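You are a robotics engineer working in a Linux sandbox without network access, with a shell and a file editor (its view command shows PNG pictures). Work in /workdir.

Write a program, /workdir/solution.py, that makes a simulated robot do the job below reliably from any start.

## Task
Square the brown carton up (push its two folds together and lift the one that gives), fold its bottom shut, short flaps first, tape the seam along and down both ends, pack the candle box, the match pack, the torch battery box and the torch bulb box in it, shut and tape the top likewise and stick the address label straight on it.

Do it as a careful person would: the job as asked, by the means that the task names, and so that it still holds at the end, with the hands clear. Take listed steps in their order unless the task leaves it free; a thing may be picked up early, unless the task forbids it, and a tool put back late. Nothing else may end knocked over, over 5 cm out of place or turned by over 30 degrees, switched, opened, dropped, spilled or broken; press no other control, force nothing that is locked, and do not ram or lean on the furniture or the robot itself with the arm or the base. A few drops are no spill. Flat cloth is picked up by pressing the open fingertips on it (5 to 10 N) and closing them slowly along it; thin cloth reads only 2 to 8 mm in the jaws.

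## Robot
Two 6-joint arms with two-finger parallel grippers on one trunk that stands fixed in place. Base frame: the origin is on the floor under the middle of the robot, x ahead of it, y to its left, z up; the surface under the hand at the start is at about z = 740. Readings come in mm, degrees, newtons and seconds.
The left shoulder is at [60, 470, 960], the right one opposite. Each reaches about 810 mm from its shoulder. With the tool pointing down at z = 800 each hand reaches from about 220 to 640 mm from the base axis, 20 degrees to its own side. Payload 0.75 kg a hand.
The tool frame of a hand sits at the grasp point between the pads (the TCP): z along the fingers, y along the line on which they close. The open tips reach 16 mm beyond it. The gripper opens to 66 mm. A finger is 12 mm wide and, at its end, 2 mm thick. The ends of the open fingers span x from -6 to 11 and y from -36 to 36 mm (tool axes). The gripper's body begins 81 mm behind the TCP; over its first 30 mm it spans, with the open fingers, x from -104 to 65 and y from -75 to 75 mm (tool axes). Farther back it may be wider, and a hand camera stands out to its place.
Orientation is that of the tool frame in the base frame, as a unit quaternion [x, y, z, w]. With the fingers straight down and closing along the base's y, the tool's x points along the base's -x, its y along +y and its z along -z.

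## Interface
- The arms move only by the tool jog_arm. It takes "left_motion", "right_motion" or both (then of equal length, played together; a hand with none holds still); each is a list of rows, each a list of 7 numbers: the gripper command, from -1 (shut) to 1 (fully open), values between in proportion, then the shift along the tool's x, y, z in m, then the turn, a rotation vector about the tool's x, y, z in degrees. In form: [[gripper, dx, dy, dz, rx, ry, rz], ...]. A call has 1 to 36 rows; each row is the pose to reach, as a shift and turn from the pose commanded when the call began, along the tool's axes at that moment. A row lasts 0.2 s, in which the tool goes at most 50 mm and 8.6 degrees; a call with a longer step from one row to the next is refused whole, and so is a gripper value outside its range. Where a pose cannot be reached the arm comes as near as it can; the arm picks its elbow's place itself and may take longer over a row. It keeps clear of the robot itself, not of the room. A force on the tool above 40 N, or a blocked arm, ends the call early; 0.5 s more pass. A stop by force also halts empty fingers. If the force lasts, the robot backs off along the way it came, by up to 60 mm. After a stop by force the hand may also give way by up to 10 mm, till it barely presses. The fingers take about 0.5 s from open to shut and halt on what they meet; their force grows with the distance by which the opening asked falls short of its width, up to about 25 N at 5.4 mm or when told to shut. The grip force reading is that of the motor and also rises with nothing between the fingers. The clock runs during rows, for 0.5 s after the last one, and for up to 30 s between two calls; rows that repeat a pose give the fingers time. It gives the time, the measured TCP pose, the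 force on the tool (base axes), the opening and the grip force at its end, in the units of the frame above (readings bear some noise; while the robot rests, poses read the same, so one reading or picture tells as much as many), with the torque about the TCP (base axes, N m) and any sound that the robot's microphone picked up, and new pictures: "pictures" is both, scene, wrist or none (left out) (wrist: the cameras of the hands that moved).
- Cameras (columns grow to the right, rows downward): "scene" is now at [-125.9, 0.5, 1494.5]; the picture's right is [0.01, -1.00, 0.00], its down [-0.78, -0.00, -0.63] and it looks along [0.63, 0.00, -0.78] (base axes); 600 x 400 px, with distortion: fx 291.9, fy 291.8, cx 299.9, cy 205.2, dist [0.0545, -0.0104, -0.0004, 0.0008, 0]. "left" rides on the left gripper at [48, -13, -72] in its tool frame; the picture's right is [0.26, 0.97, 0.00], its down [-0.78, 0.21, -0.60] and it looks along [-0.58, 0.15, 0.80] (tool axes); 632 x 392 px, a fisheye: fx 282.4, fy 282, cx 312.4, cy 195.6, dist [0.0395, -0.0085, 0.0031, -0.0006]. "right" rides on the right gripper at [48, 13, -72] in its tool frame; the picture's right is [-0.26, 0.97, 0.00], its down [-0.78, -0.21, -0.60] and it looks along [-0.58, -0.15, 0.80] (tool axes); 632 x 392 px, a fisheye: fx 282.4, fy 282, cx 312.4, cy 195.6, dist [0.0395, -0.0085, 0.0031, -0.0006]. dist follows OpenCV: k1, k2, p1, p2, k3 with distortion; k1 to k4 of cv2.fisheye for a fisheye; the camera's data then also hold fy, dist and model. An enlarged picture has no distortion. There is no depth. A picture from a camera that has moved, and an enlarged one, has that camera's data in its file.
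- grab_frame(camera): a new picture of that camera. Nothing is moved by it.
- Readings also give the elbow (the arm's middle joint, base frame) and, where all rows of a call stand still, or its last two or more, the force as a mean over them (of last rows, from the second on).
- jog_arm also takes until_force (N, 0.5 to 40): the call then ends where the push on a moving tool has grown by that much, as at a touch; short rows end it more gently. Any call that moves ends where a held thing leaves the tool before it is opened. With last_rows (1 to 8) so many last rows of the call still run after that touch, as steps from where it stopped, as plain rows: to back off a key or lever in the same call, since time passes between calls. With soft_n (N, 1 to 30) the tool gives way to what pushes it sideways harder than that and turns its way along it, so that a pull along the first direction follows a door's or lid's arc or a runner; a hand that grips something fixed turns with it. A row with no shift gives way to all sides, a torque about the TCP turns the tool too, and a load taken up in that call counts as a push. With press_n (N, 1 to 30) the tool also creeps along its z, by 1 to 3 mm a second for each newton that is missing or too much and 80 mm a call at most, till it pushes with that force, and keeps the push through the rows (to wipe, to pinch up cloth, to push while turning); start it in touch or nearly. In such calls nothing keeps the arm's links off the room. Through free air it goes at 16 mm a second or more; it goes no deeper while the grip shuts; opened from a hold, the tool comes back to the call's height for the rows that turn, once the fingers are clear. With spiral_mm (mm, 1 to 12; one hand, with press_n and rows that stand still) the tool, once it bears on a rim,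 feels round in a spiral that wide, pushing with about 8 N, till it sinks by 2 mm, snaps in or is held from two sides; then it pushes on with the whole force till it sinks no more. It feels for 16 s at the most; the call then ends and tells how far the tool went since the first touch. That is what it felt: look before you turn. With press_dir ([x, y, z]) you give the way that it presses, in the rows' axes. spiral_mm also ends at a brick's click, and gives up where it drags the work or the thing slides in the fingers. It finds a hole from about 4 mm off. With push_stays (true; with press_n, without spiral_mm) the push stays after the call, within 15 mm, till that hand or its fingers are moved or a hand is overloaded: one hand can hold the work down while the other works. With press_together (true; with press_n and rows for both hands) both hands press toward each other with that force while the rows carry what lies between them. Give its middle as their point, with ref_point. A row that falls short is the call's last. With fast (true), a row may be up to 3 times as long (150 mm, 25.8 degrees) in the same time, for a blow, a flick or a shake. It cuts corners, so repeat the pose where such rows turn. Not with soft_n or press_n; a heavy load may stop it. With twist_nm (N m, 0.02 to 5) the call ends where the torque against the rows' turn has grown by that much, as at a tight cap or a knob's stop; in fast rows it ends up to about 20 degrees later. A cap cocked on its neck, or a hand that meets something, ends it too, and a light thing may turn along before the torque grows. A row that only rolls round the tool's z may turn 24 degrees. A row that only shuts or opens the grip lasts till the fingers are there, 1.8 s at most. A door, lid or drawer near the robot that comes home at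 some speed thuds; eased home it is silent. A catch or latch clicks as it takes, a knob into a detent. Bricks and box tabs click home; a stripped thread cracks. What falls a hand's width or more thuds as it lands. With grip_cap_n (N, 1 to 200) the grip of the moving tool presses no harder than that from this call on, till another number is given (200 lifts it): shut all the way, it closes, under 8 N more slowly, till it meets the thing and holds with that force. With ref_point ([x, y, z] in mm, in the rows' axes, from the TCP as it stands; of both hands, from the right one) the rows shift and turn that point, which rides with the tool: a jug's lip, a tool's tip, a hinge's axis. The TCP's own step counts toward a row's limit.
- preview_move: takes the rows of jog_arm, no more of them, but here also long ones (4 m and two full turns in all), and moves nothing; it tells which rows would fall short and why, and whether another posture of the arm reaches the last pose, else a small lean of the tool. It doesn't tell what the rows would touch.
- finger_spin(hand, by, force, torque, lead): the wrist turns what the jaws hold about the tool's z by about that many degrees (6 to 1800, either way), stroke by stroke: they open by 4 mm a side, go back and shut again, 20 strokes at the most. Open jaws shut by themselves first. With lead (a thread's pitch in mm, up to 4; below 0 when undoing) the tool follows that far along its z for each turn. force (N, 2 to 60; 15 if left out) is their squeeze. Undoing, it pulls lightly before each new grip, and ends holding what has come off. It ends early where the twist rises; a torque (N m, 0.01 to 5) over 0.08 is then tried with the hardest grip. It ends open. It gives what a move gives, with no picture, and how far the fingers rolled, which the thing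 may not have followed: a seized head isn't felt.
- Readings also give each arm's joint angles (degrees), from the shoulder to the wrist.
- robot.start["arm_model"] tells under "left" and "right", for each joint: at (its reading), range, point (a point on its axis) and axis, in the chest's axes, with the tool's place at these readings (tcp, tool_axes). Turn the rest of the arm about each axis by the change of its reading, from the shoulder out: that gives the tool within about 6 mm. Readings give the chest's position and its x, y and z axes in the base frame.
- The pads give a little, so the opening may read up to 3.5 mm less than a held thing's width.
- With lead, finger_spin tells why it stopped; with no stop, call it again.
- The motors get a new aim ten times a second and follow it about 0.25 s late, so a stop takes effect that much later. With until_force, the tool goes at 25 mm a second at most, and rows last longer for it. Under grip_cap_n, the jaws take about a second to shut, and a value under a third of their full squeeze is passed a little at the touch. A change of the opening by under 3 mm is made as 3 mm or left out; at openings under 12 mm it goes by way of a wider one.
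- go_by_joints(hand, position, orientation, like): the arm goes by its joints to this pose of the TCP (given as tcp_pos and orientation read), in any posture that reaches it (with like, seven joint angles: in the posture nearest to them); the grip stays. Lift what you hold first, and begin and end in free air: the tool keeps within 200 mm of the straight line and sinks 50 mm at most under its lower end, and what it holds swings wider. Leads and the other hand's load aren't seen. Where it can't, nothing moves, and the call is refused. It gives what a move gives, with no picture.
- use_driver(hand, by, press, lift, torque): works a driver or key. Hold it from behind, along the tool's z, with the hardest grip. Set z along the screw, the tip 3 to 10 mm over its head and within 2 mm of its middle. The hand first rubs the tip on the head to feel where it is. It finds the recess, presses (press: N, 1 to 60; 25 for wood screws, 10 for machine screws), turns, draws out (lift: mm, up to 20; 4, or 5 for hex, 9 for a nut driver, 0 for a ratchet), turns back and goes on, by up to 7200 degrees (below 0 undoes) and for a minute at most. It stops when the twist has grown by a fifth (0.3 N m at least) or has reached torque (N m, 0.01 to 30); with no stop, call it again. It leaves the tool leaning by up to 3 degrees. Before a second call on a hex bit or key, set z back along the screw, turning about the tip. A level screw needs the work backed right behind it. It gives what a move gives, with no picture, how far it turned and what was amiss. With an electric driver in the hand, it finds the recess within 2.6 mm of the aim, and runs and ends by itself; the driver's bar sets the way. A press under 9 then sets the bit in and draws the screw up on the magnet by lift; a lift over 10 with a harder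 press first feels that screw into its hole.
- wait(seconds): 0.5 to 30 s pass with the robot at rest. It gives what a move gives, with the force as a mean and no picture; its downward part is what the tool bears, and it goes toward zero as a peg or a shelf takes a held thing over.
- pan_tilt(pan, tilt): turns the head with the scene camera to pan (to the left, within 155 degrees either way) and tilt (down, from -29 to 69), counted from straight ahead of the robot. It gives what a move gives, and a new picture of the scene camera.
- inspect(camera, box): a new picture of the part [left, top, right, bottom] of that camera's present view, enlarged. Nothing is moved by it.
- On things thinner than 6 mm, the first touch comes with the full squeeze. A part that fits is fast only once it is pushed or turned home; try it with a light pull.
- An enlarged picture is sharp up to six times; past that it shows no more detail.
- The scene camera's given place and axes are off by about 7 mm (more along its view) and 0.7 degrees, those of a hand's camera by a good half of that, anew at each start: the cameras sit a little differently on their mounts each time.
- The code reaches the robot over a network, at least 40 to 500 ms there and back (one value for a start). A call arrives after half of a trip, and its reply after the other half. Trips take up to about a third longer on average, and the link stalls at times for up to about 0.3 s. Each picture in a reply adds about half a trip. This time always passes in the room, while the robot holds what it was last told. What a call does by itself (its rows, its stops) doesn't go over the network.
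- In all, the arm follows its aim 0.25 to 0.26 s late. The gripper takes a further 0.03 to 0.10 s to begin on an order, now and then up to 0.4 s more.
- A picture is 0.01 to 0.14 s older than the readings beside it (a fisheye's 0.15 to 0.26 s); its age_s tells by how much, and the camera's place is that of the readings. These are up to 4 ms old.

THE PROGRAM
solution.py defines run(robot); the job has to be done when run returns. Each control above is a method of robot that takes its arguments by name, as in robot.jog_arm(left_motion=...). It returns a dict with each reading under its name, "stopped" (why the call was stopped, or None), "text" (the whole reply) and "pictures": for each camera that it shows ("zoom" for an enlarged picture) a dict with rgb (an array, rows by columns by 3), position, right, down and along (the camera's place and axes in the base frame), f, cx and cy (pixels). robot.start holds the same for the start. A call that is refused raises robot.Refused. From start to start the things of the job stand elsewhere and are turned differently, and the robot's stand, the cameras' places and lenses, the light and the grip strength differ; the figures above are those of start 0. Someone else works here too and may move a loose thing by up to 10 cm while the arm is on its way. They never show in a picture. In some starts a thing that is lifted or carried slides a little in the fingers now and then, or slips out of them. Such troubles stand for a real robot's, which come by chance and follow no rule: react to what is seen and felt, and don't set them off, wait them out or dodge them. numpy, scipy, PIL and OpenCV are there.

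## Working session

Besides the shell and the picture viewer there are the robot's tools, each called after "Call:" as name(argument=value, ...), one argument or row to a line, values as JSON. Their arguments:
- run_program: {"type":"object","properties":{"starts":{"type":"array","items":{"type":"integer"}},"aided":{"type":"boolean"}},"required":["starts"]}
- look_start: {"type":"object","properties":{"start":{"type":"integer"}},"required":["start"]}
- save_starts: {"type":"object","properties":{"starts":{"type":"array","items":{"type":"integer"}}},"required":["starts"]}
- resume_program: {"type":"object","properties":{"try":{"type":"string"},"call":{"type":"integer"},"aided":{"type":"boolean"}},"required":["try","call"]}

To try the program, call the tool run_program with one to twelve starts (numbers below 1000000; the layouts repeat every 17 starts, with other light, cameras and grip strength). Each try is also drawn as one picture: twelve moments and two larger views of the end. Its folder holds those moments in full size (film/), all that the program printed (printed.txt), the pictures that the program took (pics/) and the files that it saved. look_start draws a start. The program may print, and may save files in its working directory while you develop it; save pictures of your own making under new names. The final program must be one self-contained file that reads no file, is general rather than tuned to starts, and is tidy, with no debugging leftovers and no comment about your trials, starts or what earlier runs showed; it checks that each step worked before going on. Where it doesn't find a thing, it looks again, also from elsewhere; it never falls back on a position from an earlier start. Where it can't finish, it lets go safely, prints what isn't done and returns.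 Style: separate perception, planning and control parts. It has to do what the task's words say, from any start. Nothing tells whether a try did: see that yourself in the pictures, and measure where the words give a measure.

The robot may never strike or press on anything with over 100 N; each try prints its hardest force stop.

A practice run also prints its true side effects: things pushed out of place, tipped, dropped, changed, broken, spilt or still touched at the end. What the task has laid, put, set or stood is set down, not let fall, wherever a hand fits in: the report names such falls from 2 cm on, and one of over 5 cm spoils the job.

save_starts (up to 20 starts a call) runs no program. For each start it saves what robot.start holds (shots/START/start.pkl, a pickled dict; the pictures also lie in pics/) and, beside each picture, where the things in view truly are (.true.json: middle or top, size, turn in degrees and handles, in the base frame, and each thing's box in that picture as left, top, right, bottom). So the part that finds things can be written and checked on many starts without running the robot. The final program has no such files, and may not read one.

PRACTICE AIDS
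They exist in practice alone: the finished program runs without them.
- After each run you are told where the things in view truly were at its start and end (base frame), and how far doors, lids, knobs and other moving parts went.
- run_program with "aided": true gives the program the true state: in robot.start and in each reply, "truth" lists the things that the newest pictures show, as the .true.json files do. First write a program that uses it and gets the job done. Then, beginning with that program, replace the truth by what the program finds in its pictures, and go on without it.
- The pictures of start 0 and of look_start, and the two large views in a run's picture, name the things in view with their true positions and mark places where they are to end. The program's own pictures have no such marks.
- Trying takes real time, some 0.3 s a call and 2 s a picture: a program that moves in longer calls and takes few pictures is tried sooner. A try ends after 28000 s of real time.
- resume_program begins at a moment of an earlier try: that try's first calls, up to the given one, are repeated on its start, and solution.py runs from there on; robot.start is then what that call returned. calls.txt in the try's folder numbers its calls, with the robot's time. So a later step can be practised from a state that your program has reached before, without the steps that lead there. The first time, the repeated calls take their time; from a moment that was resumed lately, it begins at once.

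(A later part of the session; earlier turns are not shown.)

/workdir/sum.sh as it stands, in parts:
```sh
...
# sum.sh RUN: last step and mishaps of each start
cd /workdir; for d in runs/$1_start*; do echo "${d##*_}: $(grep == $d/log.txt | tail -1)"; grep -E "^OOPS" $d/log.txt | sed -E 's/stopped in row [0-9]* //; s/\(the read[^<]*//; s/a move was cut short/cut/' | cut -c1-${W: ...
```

Call:
run_program(
  starts=[45,46],
  aided=true,
)

```text
start 45: the program ran to its end; ended at 318 s after 190 calls; force stops 0; side effects: none; picture: runs/113_start45/film.png
truly, at the start (base frame, mm): brown carton middle [311.0, -217.0, 742.0], turned -70.0 degrees; candle box middle [426.0, 0.0, 758.0], turned -2.0 degrees; brown carton inside top [269.0, -232.0, 823.0], turned -70.0 degrees; match pack middle [312.0, 136.0, 755.0], turned 105.0 degrees; torch battery box middle [340.0, 227.0, 755.0], turned 75.0 degrees; torch bulb box middle [577.0, -56.0, 757.0], turned 115.0 degrees; address label middle [440.0, 162.0, 815.0], turned -94.0 degrees; brown carton left wall middle [300.0, -184.0, 748.0], turned to 2.0 degrees (shut 90.0, open 0.0); brown carton left top flap middle [382.0, -154.0, 748.0], turned to 0.0 degrees (shut 90.0, open 0.0); brown carton left bottom flap middle [217.0, -213.0, 748.0], turned to 0.0 degrees (shut 90.0, open 0.0); brown carton front top flap middle [397.0, -186.0, 742.0], turned to 0.0 degrees (shut 90.0, open 0.0); brown carton front bottom flap middle [225.0, -247.0, 742.0], turned to 0.0 degrees (shut 90.0, open 0.0); label feeder middle [466.0, 160.0, 777.0], turned -94.0 degrees; brown carton back wall middle [365.0, -367.0, 751.0], turned to 178.0 degrees (shut 90.0, open 0.0); brown carton back top flap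 middle [451.0, -337.0, 751.0], turned to 0.0 degrees (shut 90.0, open 0.0); brown carton back bottom flap middle [279.0, -398.0, 751.0], turned to 0.0 degrees (shut 90.0, open 0.0)
truly, at the end (base frame, mm): brown carton middle [371.0, -226.0, 742.0], turned -86.0 degrees; candle box middle [427.0, 318.0, 758.0], turned 68.0 degrees; brown carton inside top [326.0, -229.0, 823.0], turned -86.0 degrees; match pack middle [286.0, 321.0, 755.0], turned -94.0 degrees; torch battery box middle [340.0, 227.0, 755.0], turned 75.0 degrees; torch bulb box middle [285.0, 116.0, 757.0], turned 159.0 degrees; address label middle [440.0, 162.0, 815.0], turned -94.0 degrees; brown carton right wall middle [378.0, -347.0, 823.0], turned to 86.6 degrees (shut 90.0, open 0.0); brown carton right bottom flap middle [291.0, -352.0, 823.0], turned to 0.0 degrees (shut 90.0, open 0.0); brown carton right top flap middle [466.0, -342.0, 823.0], turned to 0.0 degrees (shut 90.0, open 0.0); red tape gun middle [462.0, -585.0, 769.0], turned 13.0 degrees; brown carton back wall middle [372.0, -235.0, 905.0], turned to 93.4 degrees (shut 90.0, open 0.0); brown carton back bottom flap middle [280.0, -241.0, 905.0], turned to 0.0 degrees (shut 90.0, open 0.0); brown carton back top flap middle [463.0, -230.0, 905.0], turned to 0.0 degrees (shut 90.0, open 0.0); label feeder middle [466.0, 160.0, 777.0], turned -94.0 degrees; brown carton front bottom flap middle [280.0, -231.0, 742.0], turned to 0.1 degrees (shut 90.0, open 0.0)
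truly, parts that move: brown carton left wall turns from 90 (shut) to 0 (open) degrees: 2 at the start, 2 to 135 on the way, 86.6 at the end; brown carton left top flap turns from 90 (shut) to 0 (open) degrees: 0 at the start, 0 to 0 on the way, 0 at the end; brown carton left bottom flap turns from 90 (shut) to 0 (open) degrees: 0 at the start, 0 to 0 on the way, 0 at the end; brown carton front top flap turns from 90 (shut) to 0 (open) degrees: 0 at the start, 0 to 0.2 on the way, 0.2 at the end; brown carton front bottom flap turns from 90 (shut) to 0 (open) degrees: 0 at the start, 0 to 0.1 on the way, 0.1 at the end; brown carton back wall turns from 90 (shut) to 0 (open) degrees: 178 at the start, 45 to 178 on the way, 93.4 at the end; brown carton back top flap turns from 90 (shut) to 0 (open) degrees: 0 at the start, 0 to 0 on the way, 0 at the end; brown carton back bottom flap turns from 90 (shut) to 0 (open) degrees: 0 at the start, 0 to 0 on the way, 0 at the end

start 46: the program ran to its end; ended at 340 s after 205 calls; force stops 0; side effects: none; picture: runs/113_start46/film.png
truly, at the start (base frame, mm): brown carton middle [402.0, -144.0, 742.0], turned -60.0 degrees; candle box middle [418.0, 69.0, 758.0], turned 112.0 degrees; brown carton inside top [364.0, -166.0, 823.0], turned -60.0 degrees; match pack middle [393.0, 349.0, 755.0], turned 137.0 degrees; torch battery box middle [331.0, 168.0, 755.0], turned 157.0 degrees; torch bulb box middle [561.0, 84.0, 757.0], turned -10.0 degrees; address label middle [504.0, 224.0, 815.0], turned -83.0 degrees; brown carton left bottom flap middle [309.0, -157.0, 748.0], turned to 0.0 degrees (shut 90.0, open 0.0); brown carton front bottom flap middle [323.0, -189.0, 742.0],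 turned to 0.0 degrees (shut 90.0, open 0.0); brown carton left wall middle [385.0, -113.0, 748.0], turned to 2.0 degrees (shut 90.0, open 0.0); brown carton back bottom flap middle [402.0, -328.0, 751.0], turned to 0.0 degrees (shut 90.0, open 0.0); brown carton back wall middle [482.0, -283.0, 751.0], turned to 178.0 degrees (shut 90.0, open 0.0); brown carton left top flap middle [461.0, -70.0, 748.0], turned to 0.0 degrees (shut 90.0, open 0.0); brown carton front top flap middle [481.0, -99.0, 742.0], turned to 0.0 degrees (shut 90.0, open 0.0); brown carton back top flap middle [561.0, -237.0, 751.0], turned to 0.0 degrees (shut 90.0, open 0.0); label feeder middle [530.0, 227.0, 777.0], turned -83.0 degrees
truly, at the end (base frame, mm): brown carton middle [357.0, -218.0, 742.0], turned -95.0 degrees; candle box middle [503.0, 376.0, 758.0], turned -132.0 degrees; brown carton inside top [312.0, -214.0, 823.0], turned -95.0 degrees; match pack middle [393.0, 349.0, 755.0], turned 137.0 degrees; torch battery box middle [285.0, 376.0, 755.0], turned -82.0 degrees; torch bulb box middle [561.0, 84.0, 757.0], turned -10.0 degrees; address label middle [504.0, 224.0, 815.0], turned -83.0 degrees; brown carton right wall middle [345.0, -340.0, 823.0], turned to 86.5 degrees (shut 90.0, open 0.0); brown carton right top flap middle [432.0, -348.0, 823.0], turned to 0.0 degrees (shut 90.0, open 0.0); brown carton right bottom flap middle [258.0, -331.0, 823.0], turned to 0.0 degrees (shut 90.0, open 0.0); brown carton back wall middle [356.0, -228.0, 905.0], turned to 93.5 degrees (shut 90.0, open 0.0); red tape gun middle [508.0, -533.0, 769.0], turned -2.0 degrees; brown carton back top flap middle [447.0, -237.0, 905.0], turned to 0.0 degrees (shut 90.0, open 0.0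); brown carton back bottom flap middle [265.0, -219.0, 905.0], turned to 0.0 degrees (shut 90.0, open 0.0); label feeder middle [530.0, 227.0, 777.0], turned -83.0 degrees; brown carton front top flap middle [447.0, -227.0, 742.0], turned to 0.3 degrees (shut 90.0, open 0.0)
truly, parts that move: brown carton left bottom flap turns from 90 (shut) to 0 (open) degrees: 0 at the start, 0 to 0 on the way, 0 at the end; brown carton front bottom flap turns from 90 (shut) to 0 (open) degrees: 0 at the start, 0 to 0 on the way, 0 at the end; brown carton left wall turns from 90 (shut) to 0 (open) degrees: 2 at the start, 2 to 135 on the way, 86.5 at the end; brown carton back bottom flap turns from 90 (shut) to 0 (open) degrees: 0 at the start, 0 to 0 on the way, 0 at the end; brown carton back wall turns from 90 (shut) to 0 (open) degrees: 178 at the start, 45 to 178 on the way, 93.5 at the end; brown carton left top flap turns from 90 (shut) to 0 (open) degrees: 0 at the start, 0 to 0 on the way, 0 at the end; brown carton front top flap turns from 90 (shut) to 0 (open) degrees: 0 at the start, 0 to 0.4 on the way, 0.3 at the end; brown carton back top flap turns from 90 (shut) to 0 (open) degrees: 0 at the start, 0 to 0 on the way, 0 at the end
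```

```bash
cd /workdir && for s in 45 46; do echo S$s; grep -E "^calib|^touch|FAIL|OOPS|!#|^down| more |drag [0-9]|^\(.*\[|took|lean 9" runs/113_start$s/log.txt | sed -E 's/np.float64//g' | cut -c1-150 | head -36; done
```

```text
S45
calibration 30 0.5 1.8 [-0.1  0.3  0.3 -0.8  7.7  8.6] [-1.   0.2  0.4  2.7  1.6  1.3] [-0.7 -0.1  0.4  2.   1.6 -0.6]
#63 took match pack l p(302,137,761) e(-1,2,-1) F(-1,0,6) w50.8
#79 took candle box l p(417,1,768) e(0,0,0) F(5,-5,4) w49.6
#97 took torch bulb box r p(565,-55,765) e(0,2,-1) F(4,5,2) w38.8
down [352.4 -84.4 736.5] [ 368.3 -490.5  740.5]
calibration 30 0.68 1.6 [-0.1  0.3  0.4 -1.   7.   7.1] [-1.  -0.   0.2  2.7  2.   1.6] [-0.8 -0.1  0.2  2.   1.8 -0.6]
down [352.3 -85.9 739.4] [ 369.4 -491.   741.1]
down [ 368.6 -490.8  749.6] [ 370.  -491.   749.3]
#173 more l p(354,-75,752) e(0,0,0) F(-4,7,10) w0.0 | r p(372,-445,807) e(3,-20,1) F(7,-13,-4) w66.0
S46
calibration 30 0.44 1.1 [ 0.1 -0.   0.1  3.2 -0.6  1.6] [ 0.5 -0.   0.2 -3.   0.8 -0.3] [-0.2 -0.2  0.1  2.2 -1.4  4.9]
#63 took torch battery box l p(329,174,761) e(-1,1,-2) F(3,-4,4) w53.8
#155 took candle box l p(415,75,768) e(-1,0,-1) F(2,-1,3) w49.6
down [362.6 -85.1 741.3] [ 325.7 -490.5  740.6]
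calibration 30 0.47 1.1 [ 0.1 -0.   0.1  3.3 -0.4  1.6] [ 0.5 -0.   0.2 -3.   0.7 -0.3] [-0.1 -0.2  0.1  2.2 -1.4  4.9]
down [362.7 -85.  741.1] [ 325.7 -490.3  740.7]
down [ 325.1 -491.5  749.2] [ 324.2 -491.   749.3]
#188 more l p(368,-74,754) e(2,2,0) F(-3,5,12) w0.0 | r p(336,-447,805) e(2,-20,0) F(-1,-16,-7) w66.0
```

```bash
cd /workdir && cat src/39_boxes.py && cat all.sh strip.py
```

```text
# ------------------------------------------------------------ the job's steps

class Job:
    """The robot, and where the things were last seen."""

    def __init__(self, control):
        self.control = control
        control.park(control.right, control.left)
        self.eyes = Eyes(control)
        self.eyes.calibrate()
        self.gun, self.label = self.see(GunModel()), self.see(LabelModel())
        self.site = Site(self.eyes.table_top(), Block(Frame(self.label.at(0, 14), self.label.yaw), (122, 146, 76))); log('gun', ii(self.gun.centre), self.gun.yaw)
        for name in BOXES:
            self.see_box(name)
        self.carton, self.opening = None, 2.        # how far the walls of the lying carton stand up
        self.height, self.flaps = None, None        # of the standing carton: its upper creases and flaps
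        self.length, self.taped = TUBE, False       # from end to end, and whether tape holds the upper long flaps
        self.lower_layer, self.labelled = 0, False  # how high the packed boxes reach that others are laid on
        self.gun_home, self.gun_aside = self.gun, np.zeros(3)
        self.travel_height, self.hold = 900, GunHold()

    def see(self, model, expected=None, busy=()):
        values = self.eyes.find(model, expected and (*expected.centre[:2], expected.yaw), busy)
        return Frame(values, values[2])

    def see_box(self, name):
        """Finds a box, also if it has tipped onto its side."""
        known = self.site.boxes.get(name)
        as_before = known.size if known else BOXES[name]
        for size in as_before, as_before[::-1]:
            with suppress(Failed):
                self.site.boxes[name] = Block(self.see(BoxModel(name, size, self.gun), known and known.frame), size)
                return self.site.boxes[name]
        raise Failed(f'the {name} was not found')

    def see_lying(self, model):
        values = self.eyes.find(model, self.carton and (*self.carton.centre[:2], self.carton.yaw, self.opening, 0))
        self.carton, self.opening = Frame(values, values[2]), values[3]
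        return self.carton

    def see_standing(self, held=False, **flaps):
        """Looks at the standing carton; flaps names those that have been bent since, with their angles."""
        carton = self.carton
        self.flaps.update(flaps)
        locked = self.height < BOTTOM_UP - 20 or self.flaps['right'] > 15       # a folded flap keeps it square
        model = StandingModel(self.height, [1 if locked else 5] + [10 if angle < 70 else 1 for angle in self.flaps.values()])
        model.most_stray += .2 * self.labelled
        skew = np.clip(carton.skew, -2, 2) if locked else carton.skew
        busy = (self.control.left, self.control.right) if held else ()
        values = self.eyes.find(model, (*carton.centre[:2], carton.yaw, skew, *self.flaps.values(), 0), busy)
        self.carton, self.flaps = Frame(values, *values[2:4]), dict(zip(WALLS, values[4:8]))
        return self.carton

    def see_hold(self):
        """Looks how the gun sits in the right hand."""
        model = HeldGunModel(self.control.right.pose)
        view = self.eyes.look(model.shape(self.hold.values), 50)
        values = measure(view, model, [vec(*self.hold.values) + (0, 0, lean) for lean in (0, -8, 8)])
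        if values is None:
            raise Failed('the gun does not sit well in the hand')
        self.hold = GunHold(*values)

    def see_held_label(self, expected):
        """Looks how the label hangs from the left jaws, which should hold it at this frame's middle; None if it does not."""
        model = HeldLabelModel(self.control.left.point()[2] - TABLE)
        values = vec(*expected.centre[:2], expected.yaw, 27)
        values = measure(self.eyes.look(model.shape(values), 45), model, [values + (0, 0, turn, 0) for turn in (0, -12, 12)])
        return None if values is None else Frame(values, values[2])

    def bare_share(self, side=None):
        """How much of the tape's way over the top, or down the wall of a side, is bare. A hand looks at the right wall."""
        top, carton = self.height + 2, self.carton
        ends = [carton.at(s, 0, top) for s in (108, -108)]
        if side:
            ends = [carton.at(WALLS[side][0] * HALF_LONG, 0, top - depth) for depth in (10, 42)]
        view = self.eyes.look_by_hand(self.control.right) if side == 'right' else self.eyes.look(ends, 40)
        bare, in_sight = tape_gaps(view, *ends, carton.e2); log('gaps', side, bare, in_sight); shot(view, ends)
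        return bare


def holds(arm, box):
    return box.size[0] - 6 < arm.width < box.size[0] + 4


def take_box(job, name, grasp):
    """Picks a box up unless it has been moved while the hand was on its way; returns whether it is held."""
    control, arm, before = job.control, getattr(job.control, grasp.side), job.site.boxes[name]
    control.park(control.other(arm))
    control.travel(arm, shifted(grasp.taking(before), Z * 70), job.travel_height, 1)
    box = job.see_box(name)
    if not box.frame.is_near(before.frame, 10, 8):
        return False
    control.travel(arm, shifted(grasp.taking(box), Z * 70), job.travel_height, 1)
    control.reach({arm: [shifted(grasp.taking(box), Z * 35)]}, within=1.5, speed=15)
    if not control.move({arm: [grasp.taking(box)]}, speed=8, free=False) and arm.error()[2] < 6:
        control.move({arm: [(*grasp.taking(box), -1), drawn_in(arm.side, grasp.holding(box))]},
                     speed=4, turn=3, free=False, pause=6, grip_cap_n=BOX_GRIP)
        arms('took ' + name, arm)
        if holds(arm, box):
            return True
        if holds(arm, Block(box.frame, box.size[::-1])):        # it lies on its side
            job.site.boxes[name] = Block(box.frame, box.size[::-1])
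    control.grip(arm, 1)
    control.lift_off(arm, Z * 70)
    control.park(arm)
    job.see_box(name)
    return False


def lower(control, arm, pose, height):
    """Takes a hand down from a height to a pose; returns whether nothing was in its way."""
    if not control.approach({arm: [shifted(pose, Z * min(60, height - pose[0][2]))]}, within=1.5, speed=15):
        return False
    control.move({arm: [shifted(pose, Z * 15)]}, speed=10, free=False)
    control.move({arm: [pose]}, speed=5, free=False, pause=1); arms('set', arm)
    return arm.pose[0][2] < pose[0][2] + 14


def carry(job, arm, box, pose, height, else_back=True):
    """Brings the held box over a pose at this height and sets it down there; returns whether it arrived."""
    control, start = job.control, arm.goal
    cut = control.move({arm: arm.way_over(pose, height)}, speed=22)
    arrived = not cut and holds(arm, box) and lower(control, arm, pose, height) and holds(arm, box)
    if else_back and not arrived and holds(arm, box):
        carry(job, arm, box, start, height, False)
        return False
    control.grip(arm, min(1, (box.size[0] + 7) / 33 - 1))
    control.move({arm: [shifted(arm.goal, Z * 45)]}, speed=10, free=False)
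    return arrived


def transfer(job, name, grasp, place):
    """Tries to move a box to another place on the table."""
    site, arm = job.site, getattr(job.control, grasp.side)
    if not take_box(job, name, grasp):
        return
    box, there = site.boxes[name], Block(place, site.boxes[name].size)
    way = [Block(box.frame.towards(place, k), (box.size[1], box.size[1], 1)) for k in np.linspace(0, 1, 9)]
    height = 95 if any(site.feeder.gap(step) < 0 for step in way) else 55
    pose = shifted(grasp.holding(there), Z * 1)
    site.boxes[name] = there
    if not carry(job, arm, box, pose, pose[0][2] + height):
        job.control.park(arm)
        job.see_box(name)


def drag_box(job, name):
    """Slides a box under the fingertips to where a hand may take it."""
    control, (side, lean, shift) = job.control, job.site.plan_drag(name)
    arm, box = getattr(control, side), job.site.boxes[name]
    control.park(control.other(arm))
    control.travel(arm, shifted(dragging(side, lean, box, shift), Z * 30), job.travel_height, -1)
    if job.see_box(name).frame.is_near(box.frame, 10, 20) and not control.is_parked(arm):
        control.reach({arm: [shifted(dragging(side, lean, box, shift), Z * 10)]})
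        control.press(arm, 9)
        for _ in range(4):
            control.shift(arm, shift / 4, speed=8, free=False); arms('drag %d %s' % (lean, ii(shift)), arm); peek(box.frame.centre, 35); log(ii(arm.point()), RB.truth.get(name, {}).get('centre'))
        control.lift_off(arm, Z * 80)
        job.site.boxes[name] = Block(Frame(box.frame.centre + shift, box.frame.yaw), box.size)
        job.see_box(name)


def move_aside(job, names):
    """Moves one of these boxes, if one can be moved."""
    site = job.site
    for name in names:
        if site.plan_clearing(name):
            return transfer(job, name, *site.plan_clearing(name))
    for name in names:
        if name not in site.at_relay() and site.plan_drag(name):
            return drag_box(job, name)
    raise Failed(f'the {names[0]} cannot be moved out of the way')


def clear_work_place(job):
    """Moves the boxes that lie where the carton will be handled."""
    for _ in range(5):
        names = job.site.in_the_way()
        if not names:
            return job.control.park(job.control.right, job.control.left)
        move_aside(job, sorted(names, key=lambda name: -job.site.boxes[name].frame.centre[1]))
    raise Failed('the work place could not be cleared')


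def put_in(job, name, grasp):
    """Tries to lower a box into the carton with the right hand; returns whether it is in."""
    control, arm, (s, t, _) = job.control, job.control.right, PACKING[name]
    if not take_box(job, name, grasp):
        return False
    carton, box = job.see_standing(held=True), job.site.boxes[name]
    place = Frame(carton.at(s, t), carton.yaw + 90 - 90 * grasp.end)
    support = FLOOR + (0 if name in LOWER_LAYER else job.lower_layer)
    pose = shifted(grasp.holding(Block(place, box.size)), Z * (support + 3))
    arrived = carry(job, arm, box, pose, TABLE + UPRIGHT + FLAP + 50)
    over_place = np.linalg.norm((arm.pose[0] - pose[0])[:2]) < 30
    control.park(arm, height=990); peek(carton.at(0, 0, 60), 45); log(name, ii(carton.local(vec(*RB.truth[name]['centre']))), RB.truth[name]['yaw'] - carton.yaw, RB.truth[name]['tilt']) if name in RB.truth else 0
    try:
        return arrived or Block(carton, (2 * HALF_LONG, 2 * HALF_WIDE, UPRIGHT)).gap(job.see_box(name)) < -15
    except Failed:
        if over_place:      # it left the fingers between the walls, which hide it
            return True
        raise


def pack_box(job, name):
    """The left hand brings a box within reach of the right one, which packs it."""
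    site = job.site
    for _ in range(10):
        site.carton = job.carton
        if site.plan_packing(name):
            if put_in(job, name, site.plan_packing(name)):
                height = site.boxes.pop(name).size[2]
                if name in LOWER_LAYER:
                    job.lower_layer = max(job.lower_layer, height)
                return
        elif site.plan_relay(name):
            transfer(job, name, *site.plan_relay(name))
        else:
            move_aside(job, [name])
    raise Failed(f'the {name} did not get into the carton')


def pack(job):
    for name in sorted(PACKING, key=lambda name: (name not in LOWER_LAYER, name not in job.site.at_relay())):
        if name in job.site.boxes:
            pack_box(job, name)
#!/bin/bash
cd /workdir; ./s.sh "*sum(PARTS.values(), ())"
import ast,glob,re,sys
DEV={'log','peek','arms','seen','shot','mark','tnow','tlabel','tline','oops','wpeek','leaflet'}
src=''.join(open(f).read() for f in sorted(glob.glob('/workdir/src/*.py')))
def isdev(n):
    if not isinstance(n,ast.Expr): return False
    v=n.value
    if isinstance(v,ast.IfExp): v=v.body
    return isinstance(v,ast.Call) and isinstance(v.func,ast.Name) and v.func.id in DEV
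L=[l.encode() for l in src.split('\n')]
for n in sorted((n for n in ast.walk(ast.parse(src)) if isdev(n)),key=lambda n:(-n.lineno,-n.col_offset)):
    assert n.lineno==n.end_lineno,n.lineno
    l=L[n.lineno-1]; a,b=l[:n.col_offset],l[n.end_col_offset:]
    if a.rstrip().endswith(b';'): L[n.lineno-1]=a.rstrip()[:-1]+b
    elif b.lstrip().startswith(b';'): L[n.lineno-1]=a+b.lstrip()[1:].lstrip()
    else:
        assert not a.strip() and not b.strip(),l
        L[n.lineno-1]=None
out='\n'.join(l.decode().rstrip() for l in L if l is not None)
out=re.sub(r'\n+(# -{10,} )',r'\n\n\n\1',out); out=re.sub(r'\n{4,}','\n\n\n',out).rstrip()+'\n'
out=re.sub(r'(\n    [^\n]+)\n{1,2}(def |class )',r'\1\n\n\n\2',out)
assert 'RB' not in out and 'truth' not in out
compile(out,'solution.py','exec')
open('/workdir/solution.py','w').write(out); open('/workdir/final.py','w').write(out); print(len(out.split('\n')),'lines; longest',max(map(len,out.split('\n'))))
```

```bash
cd /workdir && cat src/38_plan.py src/60_run.py
```

```text
# ------------------------------------------------------------------ planning

FINGERS = [(x, y * (35 + (16 - z) / 4), z) for x in (-8, 12) for y in (-1, 1) for z in (16, -4, -30, -55)]
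PALM = [*product((-22, 22), (-75, -38, 0, 38, 75), (-81, -111)), *product((-104, -65), (-24, 24), (-81, -135)),
        *product((40, 65), (-30, 30), (-62, -111)), *product((-35, 35), (-35, 35), (-150, -200))]
OPEN_HAND, SHUT_HAND = np.array(FINGERS + PALM, float), np.array(PALM + [(0, -40, -50), (0, 40, -50)], float)


def freedom(side, pose):
    """Degrees or millimetres that a pose leaves to the arm's limits."""
    return min(margin(postures(side, pose)[0]) - 6, ARM_REACH - stretch(side, pose), stretch(side, pose) - 215)


def clearance(side, pose, blocks, hand=OPEN_HAND):
    """How far the hand and the forearm stay from these blocks and from the robot's base plate."""
    wrist = pose[0] - HAND * pose[1][:, 2]
    q = postures(side, pose)[0] * MIRROR[side]
    forearm = rot(Z, q[0]) @ rot(Y, q[1] + q[2]) @ Z
    points = np.vstack([pose[0] + hand @ pose[1].T,
                        [wrist - k * forearm - 28 * Z for k in range(0, 301, 40)]])
    return min(block.distance(points) for block in [BASE_PLATE, *blocks])


class Grasp:
    """A way to take a box from above by its long sides. The hand leans along the box towards one end;
    for more reach it may be turned or canted against the box, which the closing jaws then set straight."""

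    def __init__(self, side, end, lean, roll=0, turn=0, cant=0):
        self.side, self.end, self.lean, self.roll, self.turn, self.cant = side, end, lean, roll, turn, cant

    def holding(self, box, turn=0, cant=0):
        R = tilt(box.frame.yaw + 90 * self.end + turn, self.lean) @ rot(X, cant) @ rot(Z, self.roll)
        return by_tip(box.frame.at(0, 0, box.size[2] - 22), R, (2.5, 0, 14))

    def taking(self, box):
        return self.holding(box, self.turn, self.cant)

    def cost(self):
        return abs(self.lean - 12) / 2 + abs(self.turn) + 2 * abs(self.cant) + self.roll / 30

    def fits(self, box):
        return box.size[0] / cos(self.turn) + 14 * sin(abs(self.turn)) + 20 * sin(abs(self.cant)) < 59

    def is_free(self, pose, blocks, room):
        return (all(freedom(self.side, shifted(pose, Z * up)) > 0 for up in (0, 70))
                and clearance(self.side, pose, blocks) > room)


def grasps(side):
    choices = product((1, -1), (12, 0, 22, 32, 42), (0, 180), (0, -11, 11, -22, 22, -32, 32), (0, -12, 12))
    return sorted((Grasp(side, *choice) for choice in choices), key=Grasp.cost)


def plan_transfer(side, box, places, blocks):
    """The plainest grasp that takes a box to one of these places, and that place; or None."""
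    for room in (10, 3):
        for grasp in grasps(side):
            if grasp.fits(box) and grasp.is_free(grasp.taking(box), blocks, room):
                for place in places:
                    if grasp.is_free(grasp.holding(Block(place, box.size)), blocks, room):
                        return grasp, place
    return None


def room_at_fold(blank, gun):
    """How far the open right fingers stay from the gun when they stand at the flat carton's right fold."""
    fingers = np.array([blank.at(s, t) for s in (280, 320, 362) for t in (-14, 14)])
    roll = np.linalg.norm(fingers - gun.at(38, 8.5), axis=1).min() - 54
    return min(roll, Block(Frame(gun.at(0, -35), gun.yaw), (310, 58, 50)).distance(fingers))


def stopping(blank, height):
    """The left hand as it stops the flat carton's left fold."""
    return by_tip(blank.at(-124, 0, height), tilt(blank.yaw, 38, -90))


def can_be_taken(box, blocks):
    return any(grasp.fits(box) and grasp.is_free(grasp.taking(box), blocks, 12)
               for side in SHOULDER for grasp in grasps(side) if grasp.cost() < 30)


def dragging(side, lean, box, shift):
    """The pose in which the shut fingertips rest on a box to slide it, a little behind its middle."""
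    top = box.frame.at(0, 0, box.size[2]) - 8 * unit(shift)
    return by_tip(top, tilt(azimuth(top - SHOULDER[side]), lean))


# Across the middle of the carton, clear of the short flaps' sweep and staggered so that no finger comes
# between two boxes: s, t, the hand's lean.
PACKING = {'torch bulb box': (-32, 37, 15), 'candle box': (26, -15, 6),
           'match pack': (8, -35, 2), 'torch battery box': (-3, 39, 15)}
LOWER_LAYER = 'torch bulb box', 'candle box'
FLOOR = 7       # the top of the bottom flaps


class Site:
    """Where on the table the work is done, and what stands about."""

    def __init__(self, table, feeder):
        self.table, self.feeder, self.boxes, self.carton = table, feeder, {}, None
        edge = next((x for x in range(200, 340) if self.on_table([(x, -300), (x, 80)], 0)), None)
        if edge is None:
            raise Failed('the table is out of reach')
        # Both hands reach the standing carton here, and the gun can pass over it.
        self.work = Frame((max(355, edge + 95), -190), -43)
        self.edge = edge
        # Here the left hand leaves a box for the right one, pointing to the right shoulder.
        yaw = -np.degrees(np.arcsin((max(268, edge + 28) - SHOULDER['right'][0]) / 585))
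        line = Frame(SHOULDER['right'], yaw)
        self.relay = {name: Frame(line.at(0, 578 + 170 * sin(lean)), yaw) for name, (*_, lean) in PACKING.items()}
        self.zones = {'relay': Block(Frame(line.at(0, 598), yaw), (110, 138, 200)),
                      'work': Block(Frame((self.work.centre[0] + 10, -190), 0), (420, 380, 200))}

    def on_table(self, points, margin):
        return all(cv2.pointPolygonTest(self.table, (float(p[0]), float(p[1])), True) > margin for p in points)

    def room_for_hands(self, blank, gun):
        """How far the hands at the flat carton's folds stay from the gun and, as the left one yields, from the feeder."""
        yielded = shifted(stopping(blank, 3), vec(18, 12, 0))
        return min(room_at_fold(blank, gun), self.feeder.distance(yielded[0] + SHUT_HAND @ yielded[1].T) + 8)

    def blank_place(self, blank, gun):
        """The nearest place at which both hands reach the folds of the flat carton and have room there."""
        def cost(place):
            way = np.linalg.norm(place.centre - blank.centre) + 3 * abs(place.yaw - blank.yaw)
            return way + 3 * max(0, abs(place.centre[1] + 217) - 12) + 10 * max(0, 28 - self.room_for_hands(place, gun))

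        xs = np.linspace(max(340, self.edge + 65), max(365, self.edge + 75), 3)
        return min((Frame((x, y), yaw) for x, y, yaw in product(xs, range(-240, -155, 12), range(-92, -79, 3))), key=cost)

    def blocks(self, *but):
        boxes = [box for name, box in self.boxes.items() if name not in but]
        return [self.feeder, *boxes, *(self.carton_blocks() if self.carton else [])]

    def carton_blocks(self):
        frame = self.carton or self.work
        return [Block(frame, (240, 170, UPRIGHT + FLAP)), Block(frame, (234, 280, 165))]

    def at_relay(self):
        return [name for name, box in self.boxes.items() if box.frame.is_near(self.relay[name], 15, 181)]

    def relay_places(self, name, turns):
        return [Frame(self.relay[name].centre, self.relay[name].yaw + turn + half) for turn in turns for half in (0, 180)]

    def parking_places(self, name):
        """Free places for a box on the left, the farthest left first, with the box about in line with the left arm."""
        box, blocks, places = self.boxes[name], self.blocks(name), []
        for grid, room in (20, 27), (10, 14):
            for y, x, turn in product(range(380, 59, -grid), range(260, 561, grid), (0, -30, 30, 60, 90)):
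                place = Block(Frame((x, y), azimuth(vec(x, y, 0) - SHOULDER['left']) + 90 + turn), box.size)
                if (self.on_table(place.corners(), 12) and all(place.gap(zone) > 9 for zone in self.zones.values())
                        and all(place.gap(block) > room for block in blocks)):
                    places += [place.frame, Frame((x, y), place.frame.yaw + 180)]
                    if len(places) > 24:
                        break
            if places:
                break
        return places

    def plan_relay(self, name):
        return plan_transfer('left', self.boxes[name], self.relay_places(name, (0, -10, 10)),
                             self.blocks(name, *self.at_relay()) + self.carton_blocks())

    def plan_packing(self, name):
        box, options = self.boxes[name], [Grasp('right', end, PACKING[name][2]) for end in (1, -1)]
        return next((grasp for grasp in options if grasp.is_free(grasp.taking(box), self.blocks(name), 0)), None)

    def in_the_way(self):
        """The boxes that lie in a zone or that the standing carton would shut in; one may wait at the relay."""
        waiting = self.at_relay()
        names = [name for name, box in self.boxes.items()
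                 if any(box.gap(zone) < 0 for use, zone in self.zones.items() if use != 'relay' or name not in waiting)]
        names = names or [name for name in self.boxes if not self.plan_relay(name)]
        return names + [name for name in waiting if names or name not in LOWER_LAYER]

    def plan_clearing(self, name):
        """Takes a box to the left, or with the right hand to where the left one gets it."""
        box, blocks = self.boxes[name], self.blocks(name)
        plans = [(plan_transfer('left', box, self.parking_places(name), blocks), 0)]
        if not self.at_relay() and all(self.zones['relay'].gap(block) > 0 for block in blocks):
            plans.append((plan_transfer('right', box, self.relay_places(name, (0, -20, 20, -45, 45, 90)), blocks), 20))
        plans = [(plan[0].cost() + detour, index, plan) for index, (plan, detour) in enumerate(plans) if plan]
        return min(plans)[2] if plans else None

    def plan_drag(self, name):
        """Slides a box that no hand can take to where one can, lengthwise so that it does not tip.
        Returns the side and lean of the hand that does it and the shift, or None."""
        box, blocks = self.boxes[name], self.blocks(name)
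        for length, turn in product((45, 70, 100, 140), (90, -90, 70, -70, 110, -110, 55, -55, 125, -125)):
            shift = heading(box.frame.yaw + turn) * length
            way = [Block(Frame(box.frame.centre + shift * k, box.frame.yaw), box.size) for k in np.linspace(0, 1, 7)]
            if (way[-1].frame.centre[0] > max(560, box.frame.centre[0]) or not self.on_table(way[-1].corners(), 10)
                    or any(step.gap(block) < min(10, box.gap(block)) for step, block in product(way, blocks))
                    or not can_be_taken(way[-1], blocks)):
                continue
            for lean, side in product((22, 35, 48), SHOULDER):
                if all(freedom(side, shifted(pose, Z * 30)) > 0 and clearance(side, pose, blocks, SHUT_HAND) > 5
                       for pose in (dragging(side, lean, step, shift) for step in way)):
                    return side, lean, shift
        return None


# ------------------------------------------------------------- the whole job

def retreat(control):
    """Both hands let go and get out of the way."""
    for arm in (control.left, control.right):
        if control.is_parked(arm):
            continue
        control.grip(arm, min(1, (arm.width + 20) / 33 - 1))
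        control.move({arm: [arm.moved(Z * 60 - arm.pose[1][:, 2] * 30)]}, speed=12)
        control.move({arm: arm.way_over(PARKED[arm.side], 1060)}, speed=35, turn=8)
        if not control.is_parked(arm):
            control.unwind(arm, PARKED[arm.side])


def attempt(job, step, tries=3, withdraw=True):
    """Does a step; after a mishap the hands withdraw and it goes on from how the carton is then found."""
    for left_over in reversed(range(tries)):
        try:
            return step(job)
        except (Failed, job.control.robot.Refused) as trouble:
            oops()
            if not left_over:
                raise
            print(f'Trying the step {step.__name__} again because {trouble}.')
        if withdraw:
            retreat(job.control)
        if withdraw and job.height:
            job.see_standing(**{side: min(job.flaps[side], SPRUNG_BACK) for side in ('near', 'far') if not job.taped})


PARTS = {'squaring the carton up': (clear_work_place, square_up, stand_up),
         'shutting and taping its bottom': (lock_tube, fold_short_flaps, shut_and_tape),
         'packing the boxes': (lay_over, stand_up, flare, pack),
         'shutting and taping its top': (fold_short_flaps, shut_and_tape),
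         'sticking the label on': (stick_label, smooth_label, check_label)}


def run(robot):
    control, to_do = Control(robot), list(PARTS)
    try:
        job = Job(control)
        for part, steps in PARTS.items():
            for step in steps:
                attempt(job, step)
            to_do.remove(part)
        print('The carton is packed, taped and labelled.')
    except (Failed, robot.Refused) as trouble:
        print(f'Stopped because {trouble}. Not done: {"; ".join(to_do)}.')
    finally:
        with suppress(Failed, robot.Refused):
            retreat(control)
```

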